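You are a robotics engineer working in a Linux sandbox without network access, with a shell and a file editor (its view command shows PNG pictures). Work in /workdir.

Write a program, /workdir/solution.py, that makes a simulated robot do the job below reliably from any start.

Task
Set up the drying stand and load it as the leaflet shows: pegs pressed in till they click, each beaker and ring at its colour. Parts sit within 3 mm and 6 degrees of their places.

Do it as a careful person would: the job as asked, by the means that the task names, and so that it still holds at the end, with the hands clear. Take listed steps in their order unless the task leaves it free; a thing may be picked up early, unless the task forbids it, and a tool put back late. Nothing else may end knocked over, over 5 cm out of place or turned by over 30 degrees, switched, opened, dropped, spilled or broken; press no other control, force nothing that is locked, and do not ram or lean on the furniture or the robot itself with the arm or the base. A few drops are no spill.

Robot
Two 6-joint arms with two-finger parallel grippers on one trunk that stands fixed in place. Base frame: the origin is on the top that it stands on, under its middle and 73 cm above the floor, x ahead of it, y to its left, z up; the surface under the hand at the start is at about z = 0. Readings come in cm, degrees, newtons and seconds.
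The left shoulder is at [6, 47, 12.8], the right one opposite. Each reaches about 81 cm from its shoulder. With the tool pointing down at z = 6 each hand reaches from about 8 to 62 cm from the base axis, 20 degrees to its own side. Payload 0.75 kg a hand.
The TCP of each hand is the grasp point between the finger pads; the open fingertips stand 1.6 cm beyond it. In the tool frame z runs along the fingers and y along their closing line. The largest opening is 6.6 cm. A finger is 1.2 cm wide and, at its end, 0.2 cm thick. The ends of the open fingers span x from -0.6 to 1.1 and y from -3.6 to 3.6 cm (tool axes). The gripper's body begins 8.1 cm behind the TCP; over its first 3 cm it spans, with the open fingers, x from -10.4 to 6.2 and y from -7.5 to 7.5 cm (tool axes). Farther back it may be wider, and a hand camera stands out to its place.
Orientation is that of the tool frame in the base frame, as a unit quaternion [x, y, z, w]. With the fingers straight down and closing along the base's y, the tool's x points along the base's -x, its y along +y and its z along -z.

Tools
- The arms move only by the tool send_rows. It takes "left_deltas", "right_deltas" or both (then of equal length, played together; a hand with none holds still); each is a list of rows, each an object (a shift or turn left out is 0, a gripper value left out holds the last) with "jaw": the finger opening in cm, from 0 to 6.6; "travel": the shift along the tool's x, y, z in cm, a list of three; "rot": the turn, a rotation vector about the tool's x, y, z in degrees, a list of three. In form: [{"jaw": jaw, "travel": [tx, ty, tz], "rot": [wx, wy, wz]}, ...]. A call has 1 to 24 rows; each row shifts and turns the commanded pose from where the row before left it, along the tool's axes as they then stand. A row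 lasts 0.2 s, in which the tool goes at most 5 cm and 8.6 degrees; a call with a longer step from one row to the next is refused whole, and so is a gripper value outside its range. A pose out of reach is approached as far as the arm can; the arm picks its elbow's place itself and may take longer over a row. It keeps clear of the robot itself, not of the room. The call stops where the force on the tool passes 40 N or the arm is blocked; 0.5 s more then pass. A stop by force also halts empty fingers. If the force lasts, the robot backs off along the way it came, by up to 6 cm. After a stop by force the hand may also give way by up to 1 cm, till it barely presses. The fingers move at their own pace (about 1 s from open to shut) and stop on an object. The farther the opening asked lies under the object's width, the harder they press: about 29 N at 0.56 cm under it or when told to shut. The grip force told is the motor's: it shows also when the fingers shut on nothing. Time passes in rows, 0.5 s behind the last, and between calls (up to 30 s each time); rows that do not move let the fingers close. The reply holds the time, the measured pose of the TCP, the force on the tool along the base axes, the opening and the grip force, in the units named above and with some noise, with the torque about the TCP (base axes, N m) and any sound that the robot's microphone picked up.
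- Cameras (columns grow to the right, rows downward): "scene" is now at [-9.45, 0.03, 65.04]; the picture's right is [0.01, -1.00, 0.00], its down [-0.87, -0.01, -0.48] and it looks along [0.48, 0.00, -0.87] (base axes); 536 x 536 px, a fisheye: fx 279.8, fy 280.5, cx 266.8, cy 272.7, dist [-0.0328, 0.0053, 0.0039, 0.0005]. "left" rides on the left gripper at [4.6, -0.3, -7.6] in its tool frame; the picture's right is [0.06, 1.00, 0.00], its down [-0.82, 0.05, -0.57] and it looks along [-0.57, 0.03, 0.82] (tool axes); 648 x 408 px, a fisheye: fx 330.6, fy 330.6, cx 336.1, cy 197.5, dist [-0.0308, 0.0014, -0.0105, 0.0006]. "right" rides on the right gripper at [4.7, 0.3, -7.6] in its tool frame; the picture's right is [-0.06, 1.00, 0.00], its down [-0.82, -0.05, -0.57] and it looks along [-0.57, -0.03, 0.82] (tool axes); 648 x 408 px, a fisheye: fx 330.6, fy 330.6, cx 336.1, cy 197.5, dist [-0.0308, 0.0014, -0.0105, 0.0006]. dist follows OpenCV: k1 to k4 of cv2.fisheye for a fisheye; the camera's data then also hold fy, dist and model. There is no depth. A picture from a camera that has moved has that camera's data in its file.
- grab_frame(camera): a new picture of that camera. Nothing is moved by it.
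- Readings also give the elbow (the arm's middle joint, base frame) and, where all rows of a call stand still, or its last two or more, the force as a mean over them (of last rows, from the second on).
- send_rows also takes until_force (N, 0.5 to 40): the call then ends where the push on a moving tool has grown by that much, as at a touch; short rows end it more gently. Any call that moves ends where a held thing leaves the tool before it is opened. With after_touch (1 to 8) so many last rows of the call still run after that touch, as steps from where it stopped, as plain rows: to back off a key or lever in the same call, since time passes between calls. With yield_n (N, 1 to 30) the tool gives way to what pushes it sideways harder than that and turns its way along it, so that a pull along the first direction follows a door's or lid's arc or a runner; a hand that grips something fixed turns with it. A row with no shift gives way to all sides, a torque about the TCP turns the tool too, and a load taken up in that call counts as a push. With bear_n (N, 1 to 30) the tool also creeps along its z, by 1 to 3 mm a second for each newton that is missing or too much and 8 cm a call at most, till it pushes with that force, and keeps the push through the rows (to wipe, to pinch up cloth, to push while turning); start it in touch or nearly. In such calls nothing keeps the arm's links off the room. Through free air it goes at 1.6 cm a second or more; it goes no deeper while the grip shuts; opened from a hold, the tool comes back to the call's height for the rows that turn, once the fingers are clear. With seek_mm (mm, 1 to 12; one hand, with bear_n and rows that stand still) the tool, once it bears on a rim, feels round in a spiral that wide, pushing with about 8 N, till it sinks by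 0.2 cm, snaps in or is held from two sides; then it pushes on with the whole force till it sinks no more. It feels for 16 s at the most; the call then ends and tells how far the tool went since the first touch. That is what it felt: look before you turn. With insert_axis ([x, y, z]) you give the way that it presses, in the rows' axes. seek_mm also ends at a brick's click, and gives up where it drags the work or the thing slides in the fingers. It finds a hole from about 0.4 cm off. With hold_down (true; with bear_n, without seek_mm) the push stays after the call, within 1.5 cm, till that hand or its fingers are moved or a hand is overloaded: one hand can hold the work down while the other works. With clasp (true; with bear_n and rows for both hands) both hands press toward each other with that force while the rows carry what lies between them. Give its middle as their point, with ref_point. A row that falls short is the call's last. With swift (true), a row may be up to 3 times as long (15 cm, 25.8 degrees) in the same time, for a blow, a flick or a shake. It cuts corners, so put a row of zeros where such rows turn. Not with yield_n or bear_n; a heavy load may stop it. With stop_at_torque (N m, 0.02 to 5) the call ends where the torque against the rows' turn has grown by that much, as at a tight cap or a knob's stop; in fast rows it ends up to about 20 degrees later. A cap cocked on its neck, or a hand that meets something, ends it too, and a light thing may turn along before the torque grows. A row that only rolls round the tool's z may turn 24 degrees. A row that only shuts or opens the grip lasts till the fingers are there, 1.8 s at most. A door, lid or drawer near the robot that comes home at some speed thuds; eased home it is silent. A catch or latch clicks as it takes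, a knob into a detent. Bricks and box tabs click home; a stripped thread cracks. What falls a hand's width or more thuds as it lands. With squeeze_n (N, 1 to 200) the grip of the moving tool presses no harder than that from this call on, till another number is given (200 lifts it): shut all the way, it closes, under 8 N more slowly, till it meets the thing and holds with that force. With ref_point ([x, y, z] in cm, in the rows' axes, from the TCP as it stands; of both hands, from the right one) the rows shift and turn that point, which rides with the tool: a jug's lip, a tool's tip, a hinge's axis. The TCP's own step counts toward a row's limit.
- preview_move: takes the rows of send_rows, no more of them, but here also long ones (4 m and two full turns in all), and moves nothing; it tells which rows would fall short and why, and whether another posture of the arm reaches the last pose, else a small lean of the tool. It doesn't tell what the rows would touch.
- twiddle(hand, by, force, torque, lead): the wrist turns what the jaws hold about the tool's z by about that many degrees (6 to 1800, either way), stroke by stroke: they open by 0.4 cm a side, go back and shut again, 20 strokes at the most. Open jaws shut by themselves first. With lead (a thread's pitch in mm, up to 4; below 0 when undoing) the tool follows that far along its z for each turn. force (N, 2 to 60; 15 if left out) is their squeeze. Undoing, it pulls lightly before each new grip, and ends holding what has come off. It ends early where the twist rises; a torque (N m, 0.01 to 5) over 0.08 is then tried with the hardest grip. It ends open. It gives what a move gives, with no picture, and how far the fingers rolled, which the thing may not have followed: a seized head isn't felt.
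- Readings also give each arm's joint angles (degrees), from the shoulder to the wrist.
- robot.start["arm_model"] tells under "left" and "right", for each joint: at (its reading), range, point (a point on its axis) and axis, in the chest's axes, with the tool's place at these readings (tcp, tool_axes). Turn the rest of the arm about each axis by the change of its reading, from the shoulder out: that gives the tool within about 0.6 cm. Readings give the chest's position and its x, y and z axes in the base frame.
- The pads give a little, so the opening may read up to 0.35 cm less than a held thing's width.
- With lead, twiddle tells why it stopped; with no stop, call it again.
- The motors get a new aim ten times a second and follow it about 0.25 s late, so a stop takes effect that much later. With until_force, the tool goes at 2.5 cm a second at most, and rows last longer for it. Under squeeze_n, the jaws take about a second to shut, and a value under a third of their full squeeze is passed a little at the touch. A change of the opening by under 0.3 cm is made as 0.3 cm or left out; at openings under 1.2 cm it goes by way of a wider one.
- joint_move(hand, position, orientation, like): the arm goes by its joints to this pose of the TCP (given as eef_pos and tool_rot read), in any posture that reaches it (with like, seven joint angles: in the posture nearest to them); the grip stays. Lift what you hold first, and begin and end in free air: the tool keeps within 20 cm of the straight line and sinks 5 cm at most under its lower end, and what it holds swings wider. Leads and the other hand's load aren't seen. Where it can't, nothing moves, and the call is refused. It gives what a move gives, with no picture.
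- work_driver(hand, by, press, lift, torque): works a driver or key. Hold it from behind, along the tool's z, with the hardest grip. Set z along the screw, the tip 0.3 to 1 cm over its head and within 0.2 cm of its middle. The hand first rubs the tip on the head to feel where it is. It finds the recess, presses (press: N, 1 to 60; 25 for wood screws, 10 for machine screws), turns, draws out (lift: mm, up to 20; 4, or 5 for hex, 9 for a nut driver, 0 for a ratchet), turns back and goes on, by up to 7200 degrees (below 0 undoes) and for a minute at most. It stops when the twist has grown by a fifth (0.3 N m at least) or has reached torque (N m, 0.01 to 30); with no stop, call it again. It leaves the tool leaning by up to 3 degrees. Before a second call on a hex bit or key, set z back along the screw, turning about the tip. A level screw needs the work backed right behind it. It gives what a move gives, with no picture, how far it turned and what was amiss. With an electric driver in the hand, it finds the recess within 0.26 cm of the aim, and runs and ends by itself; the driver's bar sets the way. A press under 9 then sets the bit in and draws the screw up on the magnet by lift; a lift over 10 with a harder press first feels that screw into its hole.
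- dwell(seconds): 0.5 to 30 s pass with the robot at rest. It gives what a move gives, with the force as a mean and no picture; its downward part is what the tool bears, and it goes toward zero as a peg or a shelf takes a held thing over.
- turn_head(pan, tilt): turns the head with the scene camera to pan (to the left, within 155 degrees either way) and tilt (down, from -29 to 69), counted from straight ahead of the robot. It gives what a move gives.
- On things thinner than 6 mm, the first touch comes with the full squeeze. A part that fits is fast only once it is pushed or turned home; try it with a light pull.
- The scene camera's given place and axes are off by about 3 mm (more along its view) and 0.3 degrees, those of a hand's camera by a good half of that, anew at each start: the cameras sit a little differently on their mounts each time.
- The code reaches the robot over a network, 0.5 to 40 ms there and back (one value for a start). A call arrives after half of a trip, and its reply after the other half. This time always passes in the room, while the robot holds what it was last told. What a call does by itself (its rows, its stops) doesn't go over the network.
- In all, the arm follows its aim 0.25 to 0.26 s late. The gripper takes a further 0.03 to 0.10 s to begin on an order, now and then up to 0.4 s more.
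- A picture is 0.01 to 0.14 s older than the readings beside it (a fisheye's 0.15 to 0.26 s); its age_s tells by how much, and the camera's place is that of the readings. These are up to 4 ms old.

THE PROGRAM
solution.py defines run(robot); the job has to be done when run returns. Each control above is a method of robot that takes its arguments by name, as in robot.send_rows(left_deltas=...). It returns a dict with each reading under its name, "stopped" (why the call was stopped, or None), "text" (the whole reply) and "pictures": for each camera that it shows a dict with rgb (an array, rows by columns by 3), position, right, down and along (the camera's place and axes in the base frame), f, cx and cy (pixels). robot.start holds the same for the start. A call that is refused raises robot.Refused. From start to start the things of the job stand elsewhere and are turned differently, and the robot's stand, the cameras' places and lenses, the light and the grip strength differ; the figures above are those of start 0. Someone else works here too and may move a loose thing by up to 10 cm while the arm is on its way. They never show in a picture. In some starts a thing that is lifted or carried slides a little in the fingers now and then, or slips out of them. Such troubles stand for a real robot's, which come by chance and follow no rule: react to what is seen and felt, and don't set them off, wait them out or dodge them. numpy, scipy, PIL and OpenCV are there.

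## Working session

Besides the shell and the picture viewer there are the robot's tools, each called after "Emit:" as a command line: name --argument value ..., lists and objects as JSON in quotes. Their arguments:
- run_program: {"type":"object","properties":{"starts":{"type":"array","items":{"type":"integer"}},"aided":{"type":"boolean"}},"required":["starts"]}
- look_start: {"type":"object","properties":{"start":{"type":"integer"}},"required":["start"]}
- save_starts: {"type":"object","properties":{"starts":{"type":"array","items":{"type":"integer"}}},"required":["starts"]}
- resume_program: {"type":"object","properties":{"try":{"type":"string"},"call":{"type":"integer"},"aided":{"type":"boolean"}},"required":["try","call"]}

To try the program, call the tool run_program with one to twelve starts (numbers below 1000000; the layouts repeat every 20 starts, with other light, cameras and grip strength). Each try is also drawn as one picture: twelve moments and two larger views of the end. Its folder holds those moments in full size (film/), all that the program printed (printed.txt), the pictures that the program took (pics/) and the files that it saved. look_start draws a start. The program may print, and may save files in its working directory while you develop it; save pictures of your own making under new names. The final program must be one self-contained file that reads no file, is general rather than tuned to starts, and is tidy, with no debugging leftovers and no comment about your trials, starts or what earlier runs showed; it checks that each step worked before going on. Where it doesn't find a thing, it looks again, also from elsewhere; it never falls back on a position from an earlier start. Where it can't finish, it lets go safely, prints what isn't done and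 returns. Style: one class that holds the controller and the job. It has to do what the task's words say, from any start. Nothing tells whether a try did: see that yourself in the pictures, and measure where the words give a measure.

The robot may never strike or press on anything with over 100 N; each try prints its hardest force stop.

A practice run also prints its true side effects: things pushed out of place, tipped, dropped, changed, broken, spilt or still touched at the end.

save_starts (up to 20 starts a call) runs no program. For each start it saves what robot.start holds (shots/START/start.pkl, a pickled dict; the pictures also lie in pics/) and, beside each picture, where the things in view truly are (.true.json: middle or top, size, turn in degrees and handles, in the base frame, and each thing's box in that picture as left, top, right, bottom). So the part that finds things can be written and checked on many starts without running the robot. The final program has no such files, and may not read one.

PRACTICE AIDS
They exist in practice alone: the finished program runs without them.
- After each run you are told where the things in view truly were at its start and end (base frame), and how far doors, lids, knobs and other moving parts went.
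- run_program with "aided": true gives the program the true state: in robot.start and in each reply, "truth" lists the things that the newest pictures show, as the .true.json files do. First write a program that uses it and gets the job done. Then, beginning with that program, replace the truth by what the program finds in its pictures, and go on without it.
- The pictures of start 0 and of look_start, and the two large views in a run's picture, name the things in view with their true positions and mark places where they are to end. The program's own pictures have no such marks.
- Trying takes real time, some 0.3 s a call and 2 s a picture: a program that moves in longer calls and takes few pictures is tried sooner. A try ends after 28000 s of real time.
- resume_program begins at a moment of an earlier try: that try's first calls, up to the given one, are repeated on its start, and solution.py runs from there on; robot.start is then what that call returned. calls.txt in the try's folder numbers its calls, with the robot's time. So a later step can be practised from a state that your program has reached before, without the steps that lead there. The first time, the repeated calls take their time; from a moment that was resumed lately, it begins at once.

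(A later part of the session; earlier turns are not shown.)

```bash
cd /workdir; sed -n 1,350p src/b_ctl.py
```

```text
class DryingStand:
    """Controller and job. A step that goes amiss raises RuntimeError, and is then tried anew."""

    def __init__(self, robot):
        self.robot, self.now = robot, robot.start
        self.arms = {hand: make_arm(robot.start['arm_model'][hand], robot.start['chest position']) for hand in HANDS}
        for hand, arm in self.arms.items():
            arm.command, arm.load, arm.hold = self.joints(hand), None, None
        self.gains = {camera: np.ones(3, np.float32) for camera in ('scene', *HANDS)}
        self.stand, self.peg_tray, self.beaker_tray = make_stand(), make_peg_tray(), make_beaker_tray()
        self.supports = [self.beaker_tray, self.peg_tray, self.stand]
        self.parts = [make_part(kind, 'white' if 'peg' in kind else colour) for kind, places in STEPS for colour in places]

    # ------------------------------------------------------------ readings

    def joints(self, hand):
        """The joint readings, made finer with the reading of the tool's place."""
        arm = self.arms[hand]
        q = np.radians(self.now[f'{hand}_joint angles'])[arm.used]
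        tool, points, axes = chain(arm, q)
        J = jacobian(tool[:3, 3], points, axes)[:3]
        return q + J.T @ np.linalg.solve(J @ J.T + 10 * np.eye(3), self.now[f'{hand}_eef_pos'] - tool[:3, 3])

    def tool(self, hand):
        """The tool's true pose."""
        return true_chain(self.arms[hand], self.joints(hand))[0]

    def opening(self, hand):
        return self.now[f'{hand}_opening']

    def holder(self, part):
        return next((hand for hand, arm in self.arms.items() if arm.load is part), None)

    def resting(self):
        """The parts that are in no hand and whose places are known."""
        return [part for part in self.parts if part.pose is not None and not self.holder(part)]

    def listen(self, part):
        """Notes when the held peg is heard to snap into its hole, or to pop out of it."""
        heard = self.now['text'].partition('heard:')[2]
        if part and 'peg' in part.kind and heard:
            part.clicked = ('snap' in heard or 'click' in heard or part.clicked) and 'pop' not in heard

    # ------------------------------------------------------------ moving

    def send(self, hand, commands, jaw=None, pace=1.0, rest=2, steady=False):
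        """Leads the joints' commands through a path."""
        arm, rows = self.arms[hand], []
        for command in commands:
            way = chain(arm, np.linspace(arm.command, command, 9))[0]
            moves = twist(np.linalg.inv(way[:-1]) @ way[1:]).reshape(8, 2, 3)
            count = int(8 * (np.linalg.norm(moves, axis=2).max(0) / [4.5, np.radians(8)]).max() / pace) + 1
            way = chain(arm, np.linspace(arm.command, command, count + 1))[0]
            rows += [{'travel': move[:3].tolist(), 'rot': np.degrees(move[3:]).tolist()}
                     for move in twist(np.linalg.inv(way[:-1]) @ way[1:])]
            arm.command = command
        rows += [{'travel': [0, 0, 0]} for _ in range(rest)]
        if jaw is not None:
            rows[0]['jaw'] = float(jaw)
        for first in range(0, len(rows), 24):
            self.now = self.robot.send_rows(**{f'{hand}_deltas': rows[first:first + 24]})
            self.listen(arm.load)
            if self.now['stopped']:
                break
        q = self.joints(hand)
        if arm.load:
            arm.load.pose = self.tool(hand) @ arm.hold
        if self.now['stopped']:
            arm.command = q
            raise RuntimeError(self.now['stopped'])
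        if not steady:
            arm.command = q + np.clip(arm.command - q, -PLAY, PLAY)

    def follow(self, hand, path, **options):
        """Moves the joints through a path, leading each by its play in the way that it goes."""
        q, commands = self.joints(hand), []
        lead = self.arms[hand].command - q
        for goal in path:
            lead = np.where(np.abs(goal - q) > PLAY / 2, np.sign(goal - q) * PLAY, lead)
            commands.append(goal + lead)
            q = goal
        self.send(hand, commands, **options)

    def glide(self, hand, goal, pace=0.4):
        """Takes the tool straight to a pose."""
        for _ in range(2):
            start = self.tool(hand)
            way = twist(np.linalg.inv(start) @ goal)
            shares = np.linspace(0, 1, int(np.linalg.norm(way[:3]) / 1.5) + 2)[1:, None]
            line = start @ pose(shares * way[:3], shares * way[3:])
            self.follow(hand, solve_joints(self.arms[hand], line, seed=self.joints(hand))[0], pace=pace)
            if apart(self.tool(hand), goal) < 0.5:
                return
        if apart(self.tool(hand), goal) > 0.9:
            self.send(hand, [self.joints(hand)])
            raise RuntimeError(f'something is in the way of the {hand} hand')

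    def creep(self, hand, point, target, way=-UP):
        """Leads a point of the tool frame along a way to a target, in small steps that steer it onto that line.

        Going one way only keeps the joints' friction steady. Gives how far short the point was held up."""
        arm, last, push = self.arms[hand], np.inf, 0.0
        for _ in range(40):
            q = self.joints(hand)
            tool, points, axes = true_chain(arm, q)
            miss = target - carry(tool, point)[0]
            gap = miss @ way
            aside = np.linalg.norm(miss - gap * way)
            print('   creep %.1f' % (gap * 10), (miss - gap * way) * 10, self.now[f'{hand}_ft_force'], '%.1f' % push)  # dbg
            if gap < last - 0.1:
                last, push = gap, 0.0
            if gap < 0.06 or push > CREEP_LIMIT:
                break
            J = jacobian(target - miss, points, axes)
            ahead = min(np.clip(0.5 - 3 * aside, 0.1, 0.35), max(gap, 0.12))
            step = np.linalg.solve(J, np.r_[ahead * way + 0.7 * max(aside - 0.02, 0) * unit(miss - gap * way), 0, 0, 0])
            if abs(step[0]) > PLAY[0] / 4:
                step[0] += np.sign(step[0]) * max(PLAY[0] / 2 - np.sign(step[0]) * (arm.command[0] - q[0]), 0)
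            self.send(hand, [arm.command + step], rest=0, steady=True)
            push += ahead / np.sum((way @ J[:3]) ** 2 / STIFFNESS)
        return gap

    def grip(self, hand, jaw, squeeze=200):
        self.now = self.robot.send_rows(**{f'{hand}_deltas': [{'jaw': jaw}]}, squeeze_n=squeeze)

    def clearance(self, points, ignore=None, skim=1.0):
        """How far each set of points stays from all that is there; heights over level tops count skim-fold."""
        x, y, z = np.moveaxis(points.astype(np.float32), -1, 0)
        posts = [[(-4, 0, 6, 100)], [(*carry(self.stand.pose, np.r_[CUP, 0])[0, :2], 1.2, 5.4)]]
        posts += [columns(part) for part in self.resting() if part is not ignore]
        gaps = np.minimum(skim * z, 50 + 0.4 * z - x)
        for px, py, radius, top in np.vstack(posts).astype(np.float32):
            gaps = np.minimum(gaps, np.maximum(np.hypot(x - px, y - py) - radius, z - top))
        low = z < 6
        for support in self.supports:
            for deck in support.decks:
                beside = deck_gap(support.pose, deck, points[low])
                gaps[low] = np.minimum(gaps[low], np.maximum(beside, skim * (z[low] - deck[:, 2].max())))
        return gaps.min(-1)

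    def travel(self, hand, goal, jaw=None, margin=1.5):
        """Goes to the joint readings goal, no higher than it takes to pass over everything."""
        arm = self.arms[hand]
        shape = gripper_points(max(self.opening(hand), jaw or 0))[::2]
        if arm.load:
            shape = np.vstack([shape, carry(arm.hold, body_points(arm.load))])
        ends = np.array([self.joints(hand), goal])
        tools = true_chain(arm, ends)[0]
        lowest = carry(tools, shape)[..., 2].min(1)
        reaches = np.linalg.norm((tools[:, :3, 3] - arm.points[0])[:, :2], axis=1)
        for level in np.r_[np.arange(lowest.min(), 22, 1.5), 22]:
            tops = ends - np.outer(np.maximum(level - lowest, 0) / reaches, np.eye(6)[1])
            gaps = self.clearance(carry(true_chain(arm, np.linspace(*tops, 20))[0], shape))
            if gaps.min() >= min(margin, gaps[0], gaps[-1]) - 0.05 and gaps.min() > 0.6:
                break
        self.follow(hand, [*tops, goal], jaw=jaw)

    def park(self, hand):
        goal = pose((24, 36 * np.sign(self.arms[hand].points[0, 1]), 27), (0, np.pi, 0))
        if apart(self.tool(hand), goal) > 5:
            self.travel(hand, solve_joints(self.arms[hand], goal)[0], margin=3)

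    def make_room(self, hand):
        """Takes the other hand out of this one's way."""
        self.park(HANDS[1 - HANDS.index(hand)])

    # ------------------------------------------------------------ looking

    def look(self, camera):
        """Takes a picture; the view holds the camera's true pose and the pixels that it is blind at."""
        picture = self.robot.grab_frame(camera=camera)['pictures'][camera]
        axes = np.transpose([picture['right'], picture['down'], picture['along']])
        view = SimpleNamespace(camera=camera, image=picture['rgb'] * self.gains[camera], maps={},
                               pose=pose(picture['position'], Rotation.from_matrix(axes).as_rotvec()),
                               focal=np.array([picture['f'], picture['fy']]), dist=np.array(picture['dist']),
                               centre=np.array([picture['cx'], picture['cy']]))
        blind = np.ones(view.image.shape[:2], np.uint8)
        cv2.circle(blind, view.centre.astype(int).tolist(), int(view.focal[0]), 0, -1)
        if camera in HANDS:
            view.read, view.q, view.tool = view.pose, self.joints(camera), self.tool(camera)
            view.pose = true_camera(self.arms[camera], view.q, view.read)
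            for finger in finger_sections(self.opening(camera), FINGER[:, 0]):
                fill(blind, outline(view, carry(view.tool, finger.reshape(-1, 3)))[1], 1)
        view.blind = cv2.dilate(blind, np.ones((9, 9))) > 0
        return view

    def layers(self, view, thing):
        """What lies behind a thing in a view, as tones, and the pixels at which it would be hidden."""
        def distance(one):
            if self.holder(one):
                return -5
            return 500 if one.decks or one.pose is None else np.linalg.norm((one.pose - view.pose)[:2, 3])

        backdrop, front = (np.zeros(view.blind.shape, np.uint8) for _ in range(2))
        for other in sorted(self.supports + self.parts, key=distance, reverse=True):
            if other is not thing and other.pose is not None:
                paint(view, other, other.pose, front if distance(other) < distance(thing) - 1.5 else backdrop)
        return backdrop, view.blind | (cv2.dilate(front, np.ones((5, 5))) > 0)

    def measure(self, view, thing, spread, poses=None, count=3, reaches=(8, 5, 3, 2)):
        """The best fit of a thing to a view: from its known pose or, if poses are given, the likeliest of them."""
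        backdrop, hidden = self.layers(view, thing)
        starts = [thing.pose] if poses is None else best_poses(view, thing, poses, hidden, count)
        fits = [fit_pose(view, thing, start, spread, backdrop, hidden, reaches) for start in starts]
        return max(fits, key=merit, default=NO_FIT)

    def balance(self, view):
        """Takes out a camera's colour cast, by the stand's grey."""
        tones = np.zeros(view.blind.shape, np.uint8)
        paint(view, self.stand, self.stand.pose, tones)
        greys = view.image[(tones == TONES.index('stone')) & ~view.blind]
        change = np.divide(COLOURS['stone'], np.median(greys, 0)).astype(np.float32)
        self.gains[view.camera] = self.gains[view.camera] * change / change.mean()
        view.image, view.maps = view.image * change / change.mean(), {}

    def height_under(self, points):
        """Height of what things at these points would rest on."""
        heights = np.zeros(len(points))
        for support in self.supports:
            for deck in support.decks:
                heights = np.maximum(heights, deck[:, 2].max() * (deck_gap(support.pose, deck, points) < 0))
        return heights

    def shift(self, thing, T):
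        """Gives a thing a new pose, and takes along what rests on it."""
        for part in self.resting() if thing.decks else ():
            if deck_gap(thing.pose, thing.decks[0], part.pose[:3, 3]) < 0:
                part.pose = T @ np.linalg.inv(thing.pose) @ part.pose
        thing.pose = T

    def sight(self, view, thing):
        """Measures a resting thing near where it is thought to be. Gives None if too little of it is in view."""
        spread = NEAR_LEVEL if thing.decks else STANDING if lean(thing.pose) < 45 else LYING
        fit = self.measure(view, thing, spread)
        if fit.size < 20:
            return None
        if fit.share < 0.8:
            poses = None if thing.decks else pose_grid((0, 0, 0), 2.0, 0.2) @ thing.pose
            fit = max(fit, self.measure(view, thing, spread, poses, 2, WIDE[1:]), key=merit)
        print('   sight', thing.name, '%.2f' % fit.share, fit.count, twist(np.linalg.inv(thing.pose) @ fit.pose) * [10, 10, 10, 57, 57, 57])  # dbg
        if fit.share < 0.55:
            return False
        self.shift(thing, fit.pose)
        return True

    def search(self, view, thing, centre):
        """Seeks a thing all round a point; a part may stand or lie."""
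        if thing.decks:
            poses = pose_grid(centre * [1, 1, 0], 13, 0.5, heading(thing.pose) + np.radians(np.arange(-45, 46, 3)))
            fit = self.measure(view, thing, ON_LEVEL, poses, 2, WIDE)
        else:
            fit, others = NO_FIT, [part.pose[:3, 3] for part in self.resting() if part.name == thing.name and part is not thing]
            for attitude, spread, step, yaws in ((np.eye(4), STANDING, 0.3, [0]), (lying(thing), LYING, 0.5, range(0, 360, 12))):
                poses = pose_grid(centre, 16, step, np.radians(yaws))
                poses[:, 2, 3] = self.height_under(poses[:, :3, 3])
                for other in others:
                    poses = poses[np.linalg.norm((poses[:, :3, 3] - other)[:, :2], axis=1) > 2]
                fit = max(fit, self.measure(view, thing, spread, poses @ attitude, 5, WIDE[1:]), key=merit)
        print('   search', thing.name, '%.2f' % fit.share, fit.count, None if fit.pose is None else (fit.pose[:3, 3], lean(fit.pose)))  # dbg
        if fit.share < 0.65 or merit(fit) < 3.8:
            return False
        self.shift(thing, fit.pose)
        return True

    def check_hold(self, hand, view):
        """Measures how the part lies in the fingers, where it may have slid or turned."""
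        arm = self.arms[hand]
        fit = self.measure(view, arm.load, IN_HAND)
        if fit.share < 0.8:
            slides = box(np.linspace(-1, 1, 9), [0], np.linspace(-1.5, 2.5, 17))[:, None]
            swings = pose(PAD + slides, np.outer(np.radians(np.arange(-40, 41, 4)), (0, 1, 0))).reshape(-1, 4, 4)
            poses = view.tool @ swings @ pose(-PAD) @ arm.hold
            fit = max(fit, self.measure(view, arm.load, IN_HAND, reaches=WIDE),
                      self.measure(view, arm.load, IN_HAND, poses, 3, WIDE[1:]), key=merit)
        print('   hold', arm.load.name, '%.2f' % fit.share, fit.count, None if fit.pose is None else twist(np.linalg.inv(arm.load.pose) @ fit.pose) * [10, 10, 10, 57, 57, 57], self.opening(hand))  # dbg
        if fit.share > 0.5 and fit.count > 15:
            arm.load.pose, arm.hold = fit.pose, np.linalg.inv(view.tool) @ fit.pose

    def viewpoint(self, hand, target, distance, swing=0, tilt=0, margin=4.0):
        """Joint readings at which the hand camera sees a target well, as near the asked view as can be."""
        arm = self.arms[hand]
        swings, tilts, backs = (a.ravel() for a in np.meshgrid(np.arange(-120, 121, 15), np.arange(-10, 51, 10), (0, 3, 6)))
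        bearing = np.arctan2(*(target - arm.points[0])[1::-1])
        goals = (pose(target, np.outer(bearing + np.radians(swings), UP)) @ leaning(tilts)
                 @ pose(np.outer(distance + backs, (0.26, 0, -0.966)) - CAMERA))
        q, reached = solve_joints(arm, goals)
        costs = np.abs(swings - swing) / 30 + np.abs(tilts - tilt) / 10 + backs / 3 + strain(arm, q, reached)
        for best in np.argsort(costs)[:np.isfinite(costs).sum()]:
            if self.clearance(carry(goals[best], gripper_points(FULL_OPENING))) > margin:
                return q[best]
        return None

    def look_from_above(self, hand, target, swing=0, tilt=0):
        """A view of a place and all round it, or None if the hand can't get there."""
        goal = self.viewpoint(hand, target, 26 - tilt / 8, swing, tilt)
        if goal is None:
            return None
        self.make_room(hand)
        self.travel(hand, goal, jaw=None if self.arms[hand].load else FULL_OPENING, margin=3)
        return self.look(hand)

    def inspect(self, hand, target, swing=0, tilt=0):
        """Measures anew all that can be seen from above a place, and seeks what has been moved."""
        view = self.look_from_above(hand, target, swing, tilt)
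        for thing in self.supports + self.resting() if view else ():
            near = np.linalg.norm((thing.pose[:3, 3] - target)[:2]) < 20
            if near and len(thing.probes) and not getattr(thing, 'clicked', False) and self.sight(view, thing) is False:
                self.search(view, thing, thing.pose[:3, 3])
        return view

    def find(self, part, last):
        """Seeks a part that isn't where it was: from above its last place, then farther and farther from that."""
        part.pose = None
        spots = box((14, 27, 40), np.arange(-39, 40, 13), [0])
        spots = spots[np.argsort(np.linalg.norm(spots - last, axis=1))]
        near = [(last * [1, 1, 0], swing, tilt) for swing, tilt in ((0, 0), (0, 30), (70, 20), (-70, 20))]
        for spot, swing, tilt in near + [(spot, 0, 10) for spot in spots]:
            view = self.inspect(nearer_hand(spot), spot + 2 * UP, swing, tilt)
            if view and self.search(view, part, spot):
                return

    # ------------------------------------------------------------ getting ready

    def spot(self, view, thing, poses, count, reaches):
        """Finds a thing in a scene view. Gives its pose, or None."""
        fit = self.measure(view, thing, ON_LEVEL, poses, count, reaches)
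        print('  ', thing.name, '%.2f' % fit.share, fit.count, None if fit.pose is None else (fit.pose[:3, 3], np.degrees(heading(fit.pose))))  # dbg
        return fit.pose if fit.share > 0.5 else None

    def survey(self):
        """Finds the stand, the trays and the parts with the scene camera."""
        coloured = [part for part in self.parts if part.kind in ('beaker', 'ring')]
        for pan, tilt in ((0, 58), (0, 66), (20, 58), (-20, 58)):
            self.now = self.robot.turn_head(pan=pan, tilt=tilt)
            view = self.look('scene')
            for thing in self.supports + self.parts:
                thing.pose = None
            for support in (self.stand, self.peg_tray):
                poses = np.vstack([pose_grid((30, y, 0), 20, 1.0, np.radians(np.arange(0, 360, 5))) for y in (-26, 0, 26)])
                support.pose = self.spot(view, support, poses, 1, (4, 2, 2))
                if self.stand.pose is not None:
                    self.balance(view)
            for part in coloured:
                part.pose = self.spot(view, part, pose_grid((32, 0, 0.7), 48, 0.4), 6, (3, 2))
            if all(thing.pose is not None for thing in (self.stand, self.peg_tray, *coloured)):
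                break
        else:
            raise RuntimeError('the stand and its parts are not all to be seen')
```

```bash
cd /workdir; sed -n 351,700p src/b_ctl.py
```

```text
        for part, socket in zip([part for part in self.parts if part.pose is None], SOCKETS):
            part.pose = self.peg_tray.pose @ pose(socket)
        places = np.array([part.pose[:3, 3] for part in coloured]) * [1, 1, 0]
        long_way = np.linalg.svd(places - places.mean(0))[2][0]
        self.beaker_tray.pose = pose(places.mean(0), np.arctan2(long_way[1], long_way[0]) * UP)
        fit = self.measure(view, self.beaker_tray, ON_LEVEL, reaches=(4, 2, 2))
        if fit.share > 0.5:
            self.beaker_tray.pose = fit.pose

    def study_stand(self, hand):
        """Looks at the empty stand from several sides, and learns from that how the arm truly stands."""
        arm, sightings, misfits = self.arms[hand], [], []
        for along, distance, swing, tilt in CALIBRATION_VIEWS:
            margin = 5 if len(sightings) < 2 else 3
            goal = self.viewpoint(hand, carry(self.stand.pose, np.array([along, 0, SLAB_TOP]))[0], distance, swing, tilt, margin)
            if goal is None:
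                continue
            self.travel(hand, goal, margin=margin)
            view = self.look(hand)
            poses = pose_grid(self.stand.pose[:3, 3], 9, 0.5, heading(self.stand.pose) + np.radians(np.arange(-20, 21, 2.5)))
            fit = self.measure(view, self.stand, (2, 2, 2, 0.1, 0.1, 0.1), poses, 1, WIDE)
            print(hand, 'calib %.2f' % fit.share, fit.count, None if fit.pose is None else twist(np.linalg.inv(self.stand.pose) @ fit.pose) * [10, 10, 10, 57, 57, 57])  # dbg
            if fit.share < 0.65 or fit.count < 80:
                continue
            if len(sightings) >= 2 and apart(fit.pose, self.stand.pose) > 2:
                return False
            sightings.append(SimpleNamespace(q=view.q, read=view.read, information=fit.information,
                                             stand=np.linalg.inv(view.pose) @ fit.pose))
            misfits = calibrate(arm, sightings, self.stand.pose)
            view.pose = true_camera(arm, view.q, view.read)
            self.balance(view)
        print(misfits, arm.errors / ERROR_SPREAD)  # dbg
        return np.sum(np.less(misfits, 6)) >= 5

    def calibrate_arm(self, hand):
        """Studies the stand till that has gone well while the stand stayed where it was."""
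        for _ in range(4):
            self.make_room(hand)
            studied = self.study_stand(hand)
            self.park(hand)
            fit = self.measure(self.look('scene'), self.stand, ON_LEVEL, reaches=(4, 2, 2))
            print('   stand again %.2f' % fit.share, fit.count, twist(np.linalg.inv(self.stand.pose) @ fit.pose) * [10, 10, 10, 57, 57, 57])  # dbg
            if studied and fit.share > 0.65 and apart(fit.pose, self.stand.pose) < 0.3:
                return
            self.arms[hand].errors = np.zeros(len(ERROR_SPREAD))
            self.survey()
        raise RuntimeError(f'the {hand} arm could not be calibrated')

    # ------------------------------------------------------------ planning

    def stances(self, hand, part, seat, holds):
        """For each way to hold a part, the best tool pose that has it at a seat, and the cost of that pose."""
        arm = self.arms[hand]
        spins = pose(turn=np.outer(np.radians(np.arange(0, 360, 10)), UP))
        tools = seat @ spins @ np.linalg.inv(holds)[:, None]
        costs = 0
        for goals in (raised(tools, part.grasp.entry + 2), tools @ pose(RETREAT), tools):
            q, reached = solve_joints(arm, goals)
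            costs = costs + (strain(arm, q, reached) + np.maximum(1 - q[..., 2] / np.radians(55), 0) * 2) * 0.67
        costs += np.abs(q[..., 3]) + 0.2 * np.abs(q[..., 5])
        able = np.isfinite(costs)
        if able.any():
            shape = gripper_points(part.grasp.opening)
            shape = np.vstack([shape, shape[::3] + RETREAT / 2, shape[1::3] + RETREAT])
            room = self.clearance(carry(tools[able], shape), ignore=part, skim=5)
            costs[able] += np.where(room > 0.45, 4 * np.maximum(1.5 - room, 0) ** 2, np.inf)
        best = np.arange(len(holds)), costs.argmin(1)
        return tools[best], costs[best]

    def plan(self, part, start, seat):
        """The best hand and tool pose to take a part with at one pose so as to bring it to another."""
        grasp, plans = part.grasp, [SimpleNamespace(cost=np.inf)]
        holds = np.linalg.inv(pose(grasp.height * UP) @ leaning(np.array(grasp.tilts)) @ pose(-PAD - grasp.depth * UP))
        for hand in HANDS:
            tools, taking = self.stances(hand, part, start, holds)
            if np.isfinite(taking).any():
                costs = taking + self.stances(hand, part, seat, holds)[1] + np.abs(np.subtract(grasp.tilts, grasp.tilts[0])) / 20
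                plans += [SimpleNamespace(hand=hand, tool=tool, cost=cost, tilt=tilt) for tool, cost, tilt in zip(tools, costs, grasp.tilts)]
        return min(plans, key=lambda plan: plan.cost)

    def free_spots(self, part, near):
        """Upright poses on the bare table with room all round, the nearest to a point first."""
        spots = box(np.arange(12, 45, 3), np.arange(-30, 31, 3), [0])
        spots = spots[self.clearance(spots[:, None] + 0.3 * UP, ignore=part, skim=100) > 5.5]
        return pose(spots[np.argsort(np.linalg.norm(spots - near, axis=1))])

    def stopover(self, part, seat, direct):
        """A place on the table by way of which a part gets to its seat more easily than directly, or None."""
        if direct < 6 or 'peg' in part.kind:
            return None
        spots = self.free_spots(part, np.array([22, 0, 0]))[:16:2]
        costs = [self.plan(part, part.pose, spot).cost + self.plan(part, spot, seat).cost + 3 for spot in spots]
        print('   stopover', direct, np.array(costs))  # dbg
        return spots[np.argmin(costs)] if min(costs, default=np.inf) < direct else None

    # ------------------------------------------------------------ handling

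    def seat(self, part):
        return self.stand.pose @ part.place

    def seated(self, part):
        """Whether a part sits in its place, with some margin on what the task allows."""
        if part.pose is None or part.place is None or self.holder(part):
            return False
        if 'peg' in part.kind:
            return part.clicked
        miss = np.linalg.inv(self.seat(part)) @ part.pose
        middle = carry(miss, part.profile[-1, 1] / 2 * UP)[0]
        return np.hypot(*middle[:2]) < part.grasp.slack and abs(miss[2, 3]) < 0.45 and lean(miss) < 4.5

    def pick(self, part, plan):
        """Grips a part as planned."""
        hand, arm, grasp = plan.hand, self.arms[plan.hand], part.grasp
        print('PICK', part.name, plan.hand, plan.tilt, '%.1f' % plan.cost)  # dbg
        self.make_room(hand)
        before = part.pose
        self.travel(hand, solve_joints(arm, plan.tool @ pose(RETREAT))[0], jaw=grasp.opening)
        if not self.sight(self.look(hand), part):
            self.find(part, before[:3, 3])
            raise RuntimeError(f'the {part.name} was not where it had been')
        if apart(part.pose, before) > 1:
            raise RuntimeError(f'the {part.name} has shifted')
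        tool, point = part.pose @ np.linalg.inv(before) @ plan.tool, PAD + grasp.depth * UP
        self.glide(hand, tool @ pose(-UP))
        if self.creep(hand, point, carry(tool, point)[0], tool[:3, 2]) > 0.4:
            raise RuntimeError(f'the fingers met something beside the {part.name}')
        self.grip(hand, 0, grasp.squeeze)
        print('   gripped', self.opening(hand), self.now[f'{hand}_finger_force'])  # dbg
        if abs(self.opening(hand) - grasp.width) > 0.55:
            raise RuntimeError(f'the fingers missed the {part.name}')
        arm.load, arm.hold = part, np.linalg.inv(self.tool(hand)) @ part.pose

    def aim(self, hand, seat):
        """The tool pose that has the held part at a seat, with the least turn."""
        arm = self.arms[hand]
        spin = np.linalg.inv(seat) @ self.tool(hand) @ arm.hold
        return seat @ pose(turn=heading(spin) * UP) @ np.linalg.inv(arm.hold)

    def carry_over(self, hand, seat):
        """Lifts the held part and brings it over a seat."""
        arm = self.arms[hand]
        part, height = arm.load, arm.load.grasp.entry + 2
        rise = self.height_under(part.pose[None, :3, 3])[0] + height - part.pose[2, 3]
        if rise > 0.5:
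            self.glide(hand, raised(self.tool(hand), rise), 0.3)
        self.check_hold(hand, self.look(hand))
        tools, costs = self.stances(hand, part, seat, arm.hold[None])
        if not np.isfinite(costs[0]):
            self.set_aside(hand)
            raise RuntimeError(f'the {part.name} lay badly in the fingers')
        self.travel(hand, solve_joints(arm, raised(tools[0], height))[0])

    def line_up(self, hand):
        """Measures the held part and the stand in one picture. Gives the part's seat."""
        part, before, view = self.arms[hand].load, self.stand.pose, self.look(hand)
        self.check_hold(hand, view)
        if self.sight(view, self.stand) is False and not self.search(view, self.stand, before[:3, 3]):
            self.inspect(hand, before[:3, 3] + 8 * UP)
            raise RuntimeError('the stand was not where it had been')
        if apart(self.stand.pose @ part.place, before @ part.place) > 1:
            raise RuntimeError('the stand has shifted')
        return self.seat(part)

    def lower(self, hand, seat, height):
        """Lowers the held part along a seat's axis to a height over it. Gives how far short it was held up."""
        arm = self.arms[hand]
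        foot = arm.load.profile[0, 1] * UP
        return self.creep(hand, carry(arm.hold, foot)[0], carry(raised(seat, height), foot)[0])

    def report(self, label, hand, look=True):  # dbg
        arm = self.arms[hand]  # dbg
        part, seat = arm.load, self.seat(arm.load)  # dbg
        print('  ', label, 'read', twist(np.linalg.inv(seat) @ part.pose)[:3] * 10, 'lean', (np.linalg.inv(seat) @ part.pose)[:2, 2] * 57, 'e', np.degrees(arm.command - self.joints(hand)), self.now[f'{hand}_ft_force'])  # dbg
        if look:  # dbg
            view = self.look(hand)  # dbg
            fit, stand = self.measure(view, part, IN_HAND), self.measure(view, self.stand, NEAR_LEVEL)  # dbg
            seen = np.linalg.inv(stand.pose @ part.place) @ fit.pose  # dbg
            print('  ', label, 'SEEN %.2f' % fit.share, seen[:3, 3] * 10, 'lean', seen[:2, 2] * 57, 'slip', twist(np.linalg.inv(part.pose) @ fit.pose) * [10, 10, 10, 57, 57, 57])  # dbg

    def press(self, hand):
        """Pushes the held peg straight down, harder and harder, till it clicks, and then once more to seat it.

        Each joint is led by just what it yields under the push, so that the peg isn't forced sideways."""
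        arm = self.arms[hand]
        for _ in range(18):
            clicked = arm.load.clicked
            points, axes = true_chain(arm, self.joints(hand))[1:]
            yielding = -jacobian(arm.load.pose[:3, 3], points, axes)[2] / STIFFNESS
            self.send(hand, [arm.command + PRESS_STEP * yielding], steady=True)
            self.report('press', hand, False)  # dbg
            if clicked or self.now[f'{hand}_ft_force'][2] > PRESS_LIMIT:
                break
        self.send(hand, [self.joints(hand)])

    def release(self, hand):
        """Opens the fingers and draws back to where the hand camera sees what they held."""
        arm = self.arms[hand]
        self.grip(hand, arm.load.grasp.opening)
        arm.load = None
        self.glide(hand, self.tool(hand) @ pose(RETREAT))

    def insert(self, hand):
        """Brings the held part over its place on the stand and lowers it there."""
        part = self.arms[hand].load
        self.carry_over(hand, self.seat(part))
        seat = self.line_up(hand)
        self.glide(hand, raised(self.aim(hand, seat), part.grasp.entry + 1), 0.3)
        if part.kind in ('beaker', 'ring'):
            self.glide(hand, raised(self.aim(hand, seat), 1.2), 0.3)
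        else:
            self.lower(hand, seat, part.grasp.entry + 0.4)
        if self.lower(hand, self.line_up(hand), 0.1) > (0.85 if 'peg' in part.kind else 0.3):
            raise RuntimeError(f'the {part.name} did not go into its place')

    def put(self, hand):
        """Puts the held part into its place, lets go and measures where it sits."""
        part = self.arms[hand].load
        if 'peg' not in part.kind or apart(part.pose, self.seat(part)) > 0.9:
            self.insert(hand)
        self.report('before', hand, DEBUG_LOOK)  # dbg
        if 'peg' in part.kind:
            self.press(hand)
        self.release(hand)
        view = self.look(hand)
        self.sight(view, self.stand)
        if part.clicked:
            part.pose = self.seat(part)
        seen = self.sight(view, part)
        print('   PLACED', part.name, seen, part.clicked, twist(np.linalg.inv(self.seat(part)) @ part.pose)[:3] * 10, 'lean %.1f' % lean(part.pose))  # dbg
        if not seen and not part.clicked:
            self.find(part, part.pose[:3, 3])

    def set_down(self, hand, spot):
        """Stands the held part on the table."""
        self.carry_over(hand, spot)
        self.check_hold(hand, self.look(hand))
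        self.glide(hand, raised(self.aim(hand, spot), 1), 0.3)
        self.lower(hand, spot, 0.1)
        self.release(hand)

    def set_aside(self, hand):
        """Lays the held part down on a free spot, whichever way it lies in the fingers."""
        part = self.arms[hand].load
        for spot in self.free_spots(part, part.pose[:3, 3] * [1, 1, 0]):
            tool = self.tool(hand)
            points = np.vstack([carry(part.pose, body_points(part)), carry(tool, gripper_points(part.grasp.opening))])
            tool = pose(spot[:3, 3] - np.r_[part.pose[:2, 3], points[:, 2].min() - 0.2]) @ tool
            q, reached = solve_joints(self.arms[hand], raised(tool, 3))
            if reached and self.clearance(carry(tool, gripper_points(part.grasp.opening)), skim=5) > 0.5:
                self.travel(hand, q)
                self.glide(hand, tool)
                break
        self.release(hand)

    def recover(self):
        """After a setback: frees the hands, and seeks a part that has slipped out of one."""
        for hand, arm in self.arms.items():
            part = arm.load
            if part:
                self.send(hand, [], rest=5)
                if self.opening(hand) < part.grasp.width - 0.8:
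                    arm.load = None
                    self.find(part, part.pose[:3, 3])
            elif self.clearance(carry(self.tool(hand), gripper_points(self.opening(hand)))) < 0.8:
                self.grip(hand, min(self.opening(hand) + 2.5, FULL_OPENING))
                self.glide(hand, self.tool(hand) @ pose(RETREAT))

    # ------------------------------------------------------------ the job

    def advance(self, part):
        """Takes a part one move nearer to its place."""
        if not self.holder(part):
            plan = self.plan(part, part.pose, self.seat(part))
            spot = self.stopover(part, self.seat(part), plan.cost)
            if spot is not None:
                plan = self.plan(part, part.pose, spot)
            if not np.isfinite(plan.cost):
                self.find(part, part.pose[:3, 3])
                raise RuntimeError(f'no hand can take the {part.name} as it lies')
            self.pick(part, plan)
            if spot is not None:
                return self.set_down(plan.hand, spot)
        self.put(self.holder(part))

    def bring(self, part):
        """Works at a part till it sits in its place."""
        for _ in range(12):
            try:
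                self.recover()
                if self.seated(part) or part.pose is None:
                    break
                self.advance(part)
            except (RuntimeError, self.robot.Refused) as setback:
                print(f'Setback: {setback}')
        if not self.seated(part):
            raise RuntimeError(f'the {part.name} could not be brought to its place')

    def load(self, kind, places):
        """Brings the parts of a kind to their places, the one farthest from their tray first."""
        parts = [part for part in self.parts if part.kind == kind]
        places = {colour: pose((x, y, SLAB_TOP)) for colour, (x, y) in places.items()}
        middle = np.mean([part.pose[:3, 3] for part in parts], 0)
        self.inspect(nearer_hand(middle), middle + 2 * UP)
        for colour in sorted(places, key=lambda colour: -apart(self.stand.pose @ places[colour], parts[0].pose)):
            fitting = [part for part in parts if part.place is None and part.name in (kind, f'{colour} {kind}')]
            if len(fitting) > 1:
                fitting.sort(key=lambda part: self.plan(part, part.pose, self.stand.pose @ places[colour]).cost)
            fitting[0].place = places[colour]
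            self.bring(fitting[0])

    def review(self):
        """Looks over the loaded stand, and puts right what has left its place."""
        for _ in range(3):
            middle = self.stand.pose[:3, 3]
            self.inspect(nearer_hand(middle), middle + 4 * UP)
            astray = [part for part in self.parts if not self.seated(part)]
            for part in self.parts:  # dbg
                print('   REVIEW', part.name, twist(np.linalg.inv(self.seat(part)) @ part.pose)[:3] * 10, 'lean %.1f' % lean(part.pose))  # dbg
            if not astray:
                break
            for part in astray:
                self.bring(part)

    def stand_clear(self):
        """Lays down what is still held, and takes both hands away."""
        for hand, arm in self.arms.items():
            try:
                if arm.load and not arm.load.clicked:
                    self.set_aside(hand)
                elif arm.load:
                    self.release(hand)
                self.park(hand)
            except (RuntimeError, self.robot.Refused) as setback:
                print(f'The {hand} hand could not stand clear: {setback}')

    def run(self):
        try:
            self.survey()
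            for hand in HANDS:
                self.calibrate_arm(hand)
            for kind, places in STEPS:
                self.load(kind, places)
            self.review()
        except (RuntimeError, self.robot.Refused) as reason:
            print(f'Giving up: {reason}')
        self.stand_clear()
        undone = [part.name for part in self.parts if not self.seated(part)]
        print(f'Not in its place: {", ".join(undone)}' if undone else 'The drying stand is set up and loaded.')
```

```bash
cd /workdir; cat src/z_dev.py src/zz_run.py build.sh strip.py exp_full.py exp_r.py edit.py score.py showfit.py t29.py
```

```text
class Logged:
    def __init__(s, robot):
        import pickle
        s._r = robot; s.start = robot.start; s.Refused = robot.Refused
        s._f = open('log.pkl', 'wb'); s._n = 0; s.truth = robot.start.get('truth')
        s._put('start', {}, robot.start)
    def _put(s, name, kw, r):
        import pickle
        d = {k: v for k, v in r.items() if k != 'pictures'}
        d['pictures'] = {c: {k: v for k, v in p.items() if k != 'rgb'} for c, p in r.get('pictures', {}).items()}
        pickle.dump((s._n, name, kw, d), s._f); s._f.flush()
    def __getattr__(s, name):
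        f = getattr(s._r, name)
        def call(**kw):
            r = f(**kw); s._n += 1
            s._put(name, kw, r)
            if r.get('truth'): s.truth = r['truth']
            if name == 'grab_frame': print(f'[{s._n} {kw["camera"]}]')
            else:
                extra = [l for l in r['text'].split('\n') if not l.startswith(('time', 'left', 'right', 'chest', 'head', 'stops so far'))]
                if extra or r['stopped']: print(f'[{s._n}]', r['stopped'], extra)
            return r
        return call


def _instrument(job, robot):
    import pickle
    out = open('fits.pkl', 'wb'); plain = job.measure
    def measure(view, thing, *a, **k):
        fit = plain(view, thing, *a, **k)
        state = {i: (None if t.pose is None else t.pose.copy()) for i, t in enumerate(job.supports + job.parts)}
        index = [i for i, t in enumerate(job.supports + job.parts) if t is thing][0]
        loads = {h: [i for i, t in enumerate(job.supports + job.parts) if t is arm.load] for h, arm in job.arms.items()}
        pickle.dump(dict(call=view.call, view={k_: v for k_, v in vars(view).items() if k_ not in ('image', 'maps', 'blind')}, blind=np.packbits(view.blind),
                         gains=job.gains[view.camera], index=index, state=state, loads=loads, fit=vars(fit), spread=a[0] if a else None), out); out.flush()
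        return fit
    job.measure = measure; plain_look = job.look
    def look(camera):
        view = plain_look(camera); view.call = robot._n
        return view
    job.look = look
    for name in ('advance', 'put'):
        def wrap(*a, _f=getattr(job, name), **k):
            _save(job, robot)
            return _f(*a, **k)
        setattr(job, name, wrap)


def _save(job, robot):
    import pickle
    state = {k: v for k, v in vars(job).items() if k not in ('robot', 'now') and not callable(v)}
    pickle.dump(state, open(f'state_{robot._n}.pkl', 'wb'))
    print('   (state', robot._n, ')')


def _restore(job, path):
    import pickle
    vars(job).update(pickle.load(open(path, 'rb')))


def run(robot):
    np.set_printoptions(precision=2, suppress=True, linewidth=190)
    import builtins, time
    dbg = open('dbg.txt', 'w')
    def both(*a, **k):
        builtins.print(*a, **k, file=dbg, flush=True)
        if str(a[0]).startswith(('Setback', 'Giving', 'Not in', 'The ')): builtins.print(*a)
    globals()['print'] = both
    robot = Logged(robot)
    job = DryingStand(robot)
    _instrument(job, robot)
    began = time.time()
    EXPERIMENT(job, robot)
    print('The try took %.0f s, cpu %.0f s' % (time.time() - began, time.process_time()))


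def run(robot):
    DryingStand(robot).run()
#!/bin/bash
# build.sh final | build.sh dev [experiment file]
cd /workdir
if [ "$1" = final ]; then cat src/[a-y]_*.py src/zz_run.py | python3 strip.py > solution.py; else cat src/[a-y]_*.py src/z_dev.py ${2:-exp_full.py} > solution.py; fi
python3 -m py_compile solution.py && wc -l solution.py
import sys,re
s=''.join(l for l in sys.stdin if not l.rstrip().endswith('# dbg'))
s=re.sub(r'\n\n\n+(    [^ ])',r'\n\n\1',s); s=re.sub(r'\n\n\n\n+','\n\n\n',s)
sys.stdout.write(s)


def EXPERIMENT(job, robot):
    job.run()


DEBUG_LOOK = True


def EXPERIMENT(job, robot):
    _restore(job, '/workdir/runs/008_start3/state_23.pkl')
    part = [p for p in job.parts if p.place is not None][0]
    job.bring(part)
    job.park('right')
"""source editing helpers"""
import re
class Src:
    def __init__(s,name): s.p='/workdir/src/'+name; s.s=open(s.p).read()
    def __enter__(s): return s
    def __exit__(s,t,*a):
        if t is None: open(s.p,'w').write(s.s)
    def rep(s,a,b,n=1):
        assert s.s.count(a)>=1 and (n==0 or s.s.count(a)==n),(s.s.count(a),a); s.s=s.s.replace(a,b)
    def span(s,name):
        m=re.search(r'^    def %s\(self.*?(?=\n    def |\n    # -----|\Z)'%name,s.s,re.S|re.M) or re.search(r'^def %s\(.*?(?=\n\ndef |\n\n# -----|\Z)'%name,s.s,re.S|re.M)
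        assert m,name; return m
    def method(s,name,new):
        m=s.span(name); s.s=s.s[:m.start()]+new.strip('\n')+'\n'+s.s[m.end():] if new else s.s[:m.start()]+s.s[m.end()+1:]
    def after(s,name,new):
        m=s.span(name); s.s=s.s[:m.end()]+('\n' if new.strip('\n').startswith(' ') else '\n\n')+new.strip('\n')+'\n'+s.s[m.end():]
"""score.py RUN...: true end state against the true stand (aided runs)"""
from dv import *
def final(run):
    last={}; pegs={}; stand=None
    for n,name,kw,d in loadlog(run):
        if not d.get('pictures'): continue
        tr=d.get('truth') or []
        for t in tr:
            if 'base' in t['name']: stand=t
        if stand is None: continue
        T=S.pose(stand['centre'][:2]+[0],np.radians(stand['yaw'])*S.UP)
        for t in tr:
            loc=S.carry(np.linalg.inv(T),np.array(t['centre'],float))[0]
            if 'peg' in t['name'] and 'tray' not in t['name']:
                for c,x in S.COLUMNS.items():
                    y=S.LONG_ROW if 'long' in t['name'] else S.SHORT_ROW
                    if np.hypot(loc[0]-x,loc[1]-y)<1: last[c+' '+t['name']]=(loc-[x,y,0],t,n)
            elif 'brush' in t['name']: last[t['name']]=(loc-[*S.CUP,0],t,n)
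            elif 'beaker' in t['name'] and 'tray' not in t['name']:
                last[t['name']]=(loc-[S.COLUMNS[t['name'].split()[0]],S.SHORT_ROW if 'ring' in t['name'] else S.LONG_ROW,0],t,n)
    return last
if __name__=='__main__':
    for r in sys.argv[1:]:
        for run in sorted(glob.glob('runs/'+r+'*')):
            print(run)
            for k,(m,t,n) in final(run).items(): print('   %-24s'%k,m[:2]*10,'z',t['foot_top_z'],'tilt',t['tilt'],'call',n)
"""showfit.py RUN [calls...] : overlays of the logged fits"""
from dv import *
def readfits(run):
    out=[]
    with open(f'{run}/fits.pkl','rb') as f:
        while True:
            try: out.append(pickle.load(f))
            except EOFError: return out
import functools
@functools.cache
def picmap(run):
    files=sorted([f for f in glob.glob(f'{run}/pics/*.png') if not os.path.basename(f).startswith('000')],key=lambda f:int(os.path.basename(f).split('_')[0]))
    return dict(zip([n for n,name,kw,d in loadlog(run) if name=='grab_frame'],files))
def picfile(run,c): return picmap(run)[c]
def newjob(run):
    st=loadlog(run)[0][3]; return S.DryingStand(types.SimpleNamespace(start=st))
def restore(run,job,e):
    v=types.SimpleNamespace(**e['view']); f=picfile(run,e['call'])
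    v.image=cv2.imread(f)[:,:,::-1]*e['gains'].astype(np.float32); v.maps={}; v.blind=np.unpackbits(e['blind'])[:v.image[...,0].size].reshape(v.image.shape[:2])>0
    things=job.supports+job.parts
    for i,T in e['state'].items(): things[i].pose=T
    for h,l in e['loads'].items(): job.arms[h].load=things[l[0]] if l else None
    return v,things[e['index']]
def overlay(job,v,thing,T):
    back,hid=job.layers(v,thing); p,uv,n,c=S.visible_outline(v,thing,T,back,hid)
    if len(p)<2: return []
    o,s=S.find_edges(v.image.astype(np.float32),uv,n,c,2); g=(abs(o)<1.5)&(s>.15)
    return [(uv[g],(0,255,0)),(uv[~g],(0,0,255))]
if __name__=='__main__':
    run=glob.glob('runs/'+sys.argv[1]+'*')[0]; calls=list(map(int,sys.argv[2:])); job=newjob(run); F=readfits(run); ims=[]
    for c in calls:
        items=[]; txt=[]
        for e in F:
            if e['call']==c:
                v,thing=restore(run,job,e)
                if e['fit']['pose'] is not None: items+=overlay(job,v,thing,e['fit']['pose'])
                txt.append('%s %.2f/%d'%(thing.name,e['fit']['share'],e['fit']['count']))
        if not txt:
            im=cv2.resize(cv2.imread(picfile(run,c)),None,fx=1.5,fy=1.5)
        else: im=draw(v,items,float(os.environ.get('SC',1.5)))
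        cv2.putText(im,str(c)+' '+', '.join(txt)[:100],(5,im.shape[0]-8),0,.55,(0,255,255),2); ims.append(im)
    sheet(ims,int(os.environ.get('COLS',2)))
from dv import *
run=glob.glob('runs/'+sys.argv[1]+'*')[0]; last={}
for n,name,kw,d in loadlog(run):
    if name!='grab_frame' and 'left_eef_pos' in d: pos=(d['left_eef_pos'],d['right_eef_pos'],d['time'])
    for t in d.get('truth') or []:
        if sys.argv[2] in t['name']:
            m=np.array(t['centre'])
            if t['name'] not in last or np.linalg.norm(m-last[t['name']][0])>0.3: print(n,t['name'],m,pos,'last seen',last.get(t['name'],(0,0))[1])
            last[t['name']]=(m,n)
```

```bash
cd /workdir; grep -v creep runs/013_start30/dbg.txt | grep -n "ring\|Setback\|Giving\|Not in\|pink beaker" | cut -c1-170 | tail -90 | head -70; python3 t29.py 013_start30 "pink beaker ring" | cut -c1-200
```

```text
4:   pink beaker 0.96 22 (array([37.43, 23.07,  0.7 ]), np.float64(0.19148716967214074))
7:   pink ring 0.88 22 (array([29.39, 31.36,  0.7 ]), np.float64(-0.012602400888756323))
8:   yellow ring 1.00 22 (array([29.03, 24.14,  0.7 ]), np.float64(0.0024559080191741355))
9:   blue ring 0.85 22 (array([29.9 , 38.69,  0.7 ]), np.float64(-0.03571032533337473))
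179:Setback: the short peg did not go into its place
198:   sight pink beaker 1.00 46 [ 0.93 -0.92 -0.89 -0.13 -0.09 -0.  ]
201:   sight pink ring 0.79 26 [ 1.54 -2.89  0.12 -0.13 -0.31  0.  ]
202:   sight yellow ring 1.00 61 [ 1.07 -2.63 -1.05 -0.73  0.23 -0.  ]
204:PICK pink beaker left 30 2.0
206:   sight pink beaker 0.85 93 [0.12 1.09 0.36 0.28 0.2  0.  ]
210:   hold pink beaker 0.60 53 [-0.41  0.47  5.41 -0.51 -0.1   0.  ] 4.32
212:   hold pink beaker 0.90 79 [ 0.28 -1.21 -5.73 -0.1   0.18 -0.02] 4.32
214:   hold pink beaker 0.94 76 [ 0.42 -0.01  0.42  0.71 -0.28 -0.  ] 4.32
219:   sight pink beaker 0.91 102 [-0.85 -0.13 -0.92  0.19  0.81  0.  ]
220:   PLACED pink beaker True False [-0.07 -0.82 -0.06] lean 0.8
260:   sight pink ring 0.78 50 [ 0.65  0.03 -0.64  0.1   0.02 -0.  ]
261:   sight yellow ring 0.98 55 [ 0.46 -0.49 -1.01 -0.16 -0.25 -0.  ]
262:   sight blue ring 0.91 58 [ 1.46 -3.82 -1.01  0.36 -0.35  0.  ]
265:PICK pink ring left 10 0.1
267:   sight pink ring 0.00 0 [ 0.  0.  0.  0. -0.  0.]
269:   sight yellow ring 0.98 51 [-0.16 -0.11 -0.2  -0.28  0.01  0.  ]
270:   sight blue ring 0.93 62 [-0.12  0.27 -0.57  0.32 -0.18 -0.  ]
271:   search pink ring 0.96 54 (array([35.19, 27.59,  0.65]), np.float64(0.1763313891870621))
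272:Setback: the pink ring was not where it had been
275:PICK pink ring left 10 0.2
277:   sight pink ring 0.92 89 [ 0.46 -0.34 -0.2  -0.12 -0.33 -0.  ]
280:   hold pink ring 0.94 120 [ 0.69  1.06 -0.29 -0.23 -0.6  -0.  ] 4.32
282:   hold pink ring 0.94 120 [-0.18 -0.72 -0.05  0.04  0.01  0.  ] 4.32
284:PICK pink ring right 10 0.5
286:   sight pink ring 0.34 33 [ 2.11 -0.48 -1.55  1.38  0.27 -0.01]
289:   sight pink beaker 0.97 60 [ 0.29 -0.52  0.49 -0.23 -0.03 -0.  ]
292:   search pink ring 0.73 48 (array([24.04,  2.95,  0.04]), np.float64(0.2994993396596257))
293:Setback: the pink ring was not where it had been
295:PICK pink ring right 10 0.5
297:   sight pink ring 0.35 35 [ 1.05 -1.55 -1.59  1.57 -0.75 -0.  ]
300:   sight pink beaker 0.97 60 [ 0.1  -0.57  0.51 -0.06 -0.11  0.  ]
303:   search pink ring 0.74 49 (array([24.01,  2.95,  0.01]), np.float64(0.19010393476508708))
304:Setback: the pink ring was not where it had been
306:PICK pink ring right 10 0.5
308:   sight pink ring 0.32 31 [ 1.23 -1.39 -1.29  1.58 -0.86 -0.  ]
311:   sight pink beaker 0.95 61 [ 0.1  -0.02  0.12  0.18  0.11  0.  ]
314:   search pink ring 0.76 51 (array([23.99,  2.93,  0.02]), np.float64(0.2972858659909621))
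315:Setback: the pink ring was not where it had been
317:PICK pink ring right 10 0.6
319:   sight pink ring 0.37 36 [ 1.74 -0.75 -1.62  1.98 -0.78 -0.01]
322:   sight pink beaker 0.95 60 [-0.14 -0.22  0.15  0.11 -0.03  0.  ]
325:   search pink ring 0.81 54 (array([24.03,  2.92,  0.02]), np.float64(0.2617224820039265))
326:Setback: the pink ring was not where it had been
328:PICK pink ring right 10 0.5
330:   sight pink ring 0.36 35 [ 1.38 -1.3  -1.17  1.41 -0.78 -0.01]
333:   sight pink beaker 0.97 61 [ 0.14 -0.09  0.07  0.03 -0.04  0.  ]
336:   search pink ring 0.82 54 (array([24.03,  2.94,  0.04]), np.float64(0.2296514166744561))
337:Setback: the pink ring was not where it had been
339:PICK pink ring right 10 0.5
341:   sight pink ring 0.35 35 [ 1.37 -1.19 -1.64  1.51 -0.78 -0.  ]
344:   sight pink beaker 0.98 63 [-0.08  0.17  0.08  0.1   0.02  0.  ]
347:   search pink ring 0.76 50 (array([24.05,  2.95,  0.02]), np.float64(0.537112944797001))
348:Setback: the pink ring was not where it had been
350:PICK pink ring right 10 0.5
352:   sight pink ring 0.34 33 [ 1.15 -1.41 -1.39  1.53 -0.61 -0.  ]
355:   sight pink beaker 0.95 61 [ 0.12 -0.11  0.17  0.21 -0.08 -0.  ]
358:   search pink ring 0.73 48 (array([24.04,  2.93,  0.  ]), np.float64(0.14945761634066704))
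359:Setback: the pink ring was not where it had been
361:PICK pink ring right 10 0.5
363:   sight pink ring 0.35 34 [ 0.91 -1.14 -1.35  1.42 -0.76 -0.  ]
366:   sight pink beaker 0.97 61 [-0.06 -0.05  0.14  0.01 -0.   -0.  ]
369:   search pink ring 0.74 50 (array([24.02,  2.95,  0.02]), np.float64(0.22701646270673445))
370:Setback: the pink ring was not where it had been
372:PICK pink ring right 10 0.5
374:   sight pink ring 0.36 35 [ 1.59 -1.45 -1.32  1.42 -0.61 -0.01]
0 pink beaker ring [29.1 30.6  1.5] ([31.83, 15.13, 21.72], [27.29, -9.27, 26.0], 0.0) last seen 0
472 pink beaker ring [34.8 27.1  1.5] ([27.04, 32.3, 8.37], [23.63, -37.16, 27.41], 489.6) last seen 471
484 pink beaker ring [34.6 27.4  7.4] ([34.77, 27.27, 8.55], [23.63, -37.16, 27.4], 510.7) last seen 483
486 pink beaker ring [23.2  2.7  6.7] ([23.27, 2.45, 7.76], [23.63, -37.16, 27.4], 513.5) last seen 485
488 pink beaker ring [23.8  2.4  1.9] ([23.86, 2.2, 2.98], [23.63, -37.16, 27.4], 515.5) last seen 487
492 pink beaker ring [23.5  2.5  1. ] ([23.64, 2.34, 2.07], [23.63, -37.16, 27.4], 518.5) last seen 491
```

```bash
cd /workdir; sed -n 1,400p runs/013_start30/dbg.txt | head -0; grep -v creep runs/013_start30/dbg.txt | sed -n 278,296p | cut -c1-170; grep -v creep runs/013_start30/dbg.txt | tail -12 | cut -c1-170; cat runs/013_start30/printed.txt | tail -4 | cut -c1-200
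```

```text
   gripped 4.32 9.3
[485 left]
   hold pink ring 0.94 120 [ 0.69  1.06 -0.29 -0.23 -0.6  -0.  ] 4.32
[487 left]
   hold pink ring 0.94 120 [-0.18 -0.72 -0.05  0.04  0.01  0.  ] 4.32
   (state 494 )
PICK pink ring right 10 0.5
[497 right]
   sight pink ring 0.34 33 [ 2.11 -0.48 -1.55  1.38  0.27 -0.01]
[500 left]
   sight stand 1.00 56 [ 0.23 -0.36 -0.11 -0.03 -0.08  0.08]
   sight pink beaker 0.97 60 [ 0.29 -0.52  0.49 -0.23 -0.03 -0.  ]
   sight yellow beaker 1.00 40 [-0.17  0.85  0.29  0.23  0.3  -0.  ]
   sight blue beaker 1.00 41 [ 0.36  0.27 -0.37 -0.19 -0.07  0.  ]
   search pink ring 0.73 48 (array([24.04,  2.95,  0.04]), np.float64(0.2994993396596257))
Setback: the pink ring was not where it had been
   (state 500 )
PICK pink ring right 10 0.5
[503 right]
[551 right]
   sight pink ring 0.37 37 [ 1.15 -1.67 -1.14  1.42 -0.87 -0.  ]
[554 left]
   sight stand 0.98 54 [-1.03 -0.45  0.23 -0.03  0.03  0.1 ]
   sight pink beaker 0.95 61 [ 0.08 -0.2  -0.02 -0.02  0.02  0.  ]
   sight yellow beaker 1.00 42 [-0.06  0.11 -0.14  0.01  0.01 -0.  ]
   sight blue beaker 1.00 38 [-0.13  0.24 -0.13  0.04  0.28  0.  ]
   search pink ring 0.74 48 (array([24.09,  2.87,  0.02]), np.float64(0.33737516943983914))
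Setback: the pink ring was not where it had been
Giving up: the pink ring could not be brought to its place
Not in its place: pink beaker, pink ring, yellow ring, blue ring, brush
The try took 954 s, cpu 52 s
Setback: the pink ring was not where it had been
Giving up: the pink ring could not be brought to its place
Not in its place: pink beaker, pink ring, yellow ring, blue ring, brush
The try took 954 s, cpu 52 s
```

```bash
cd /workdir; SC=1.2 COLS=2 python3 showfit.py 013_start30 497 500
```

```text
(no output)
```

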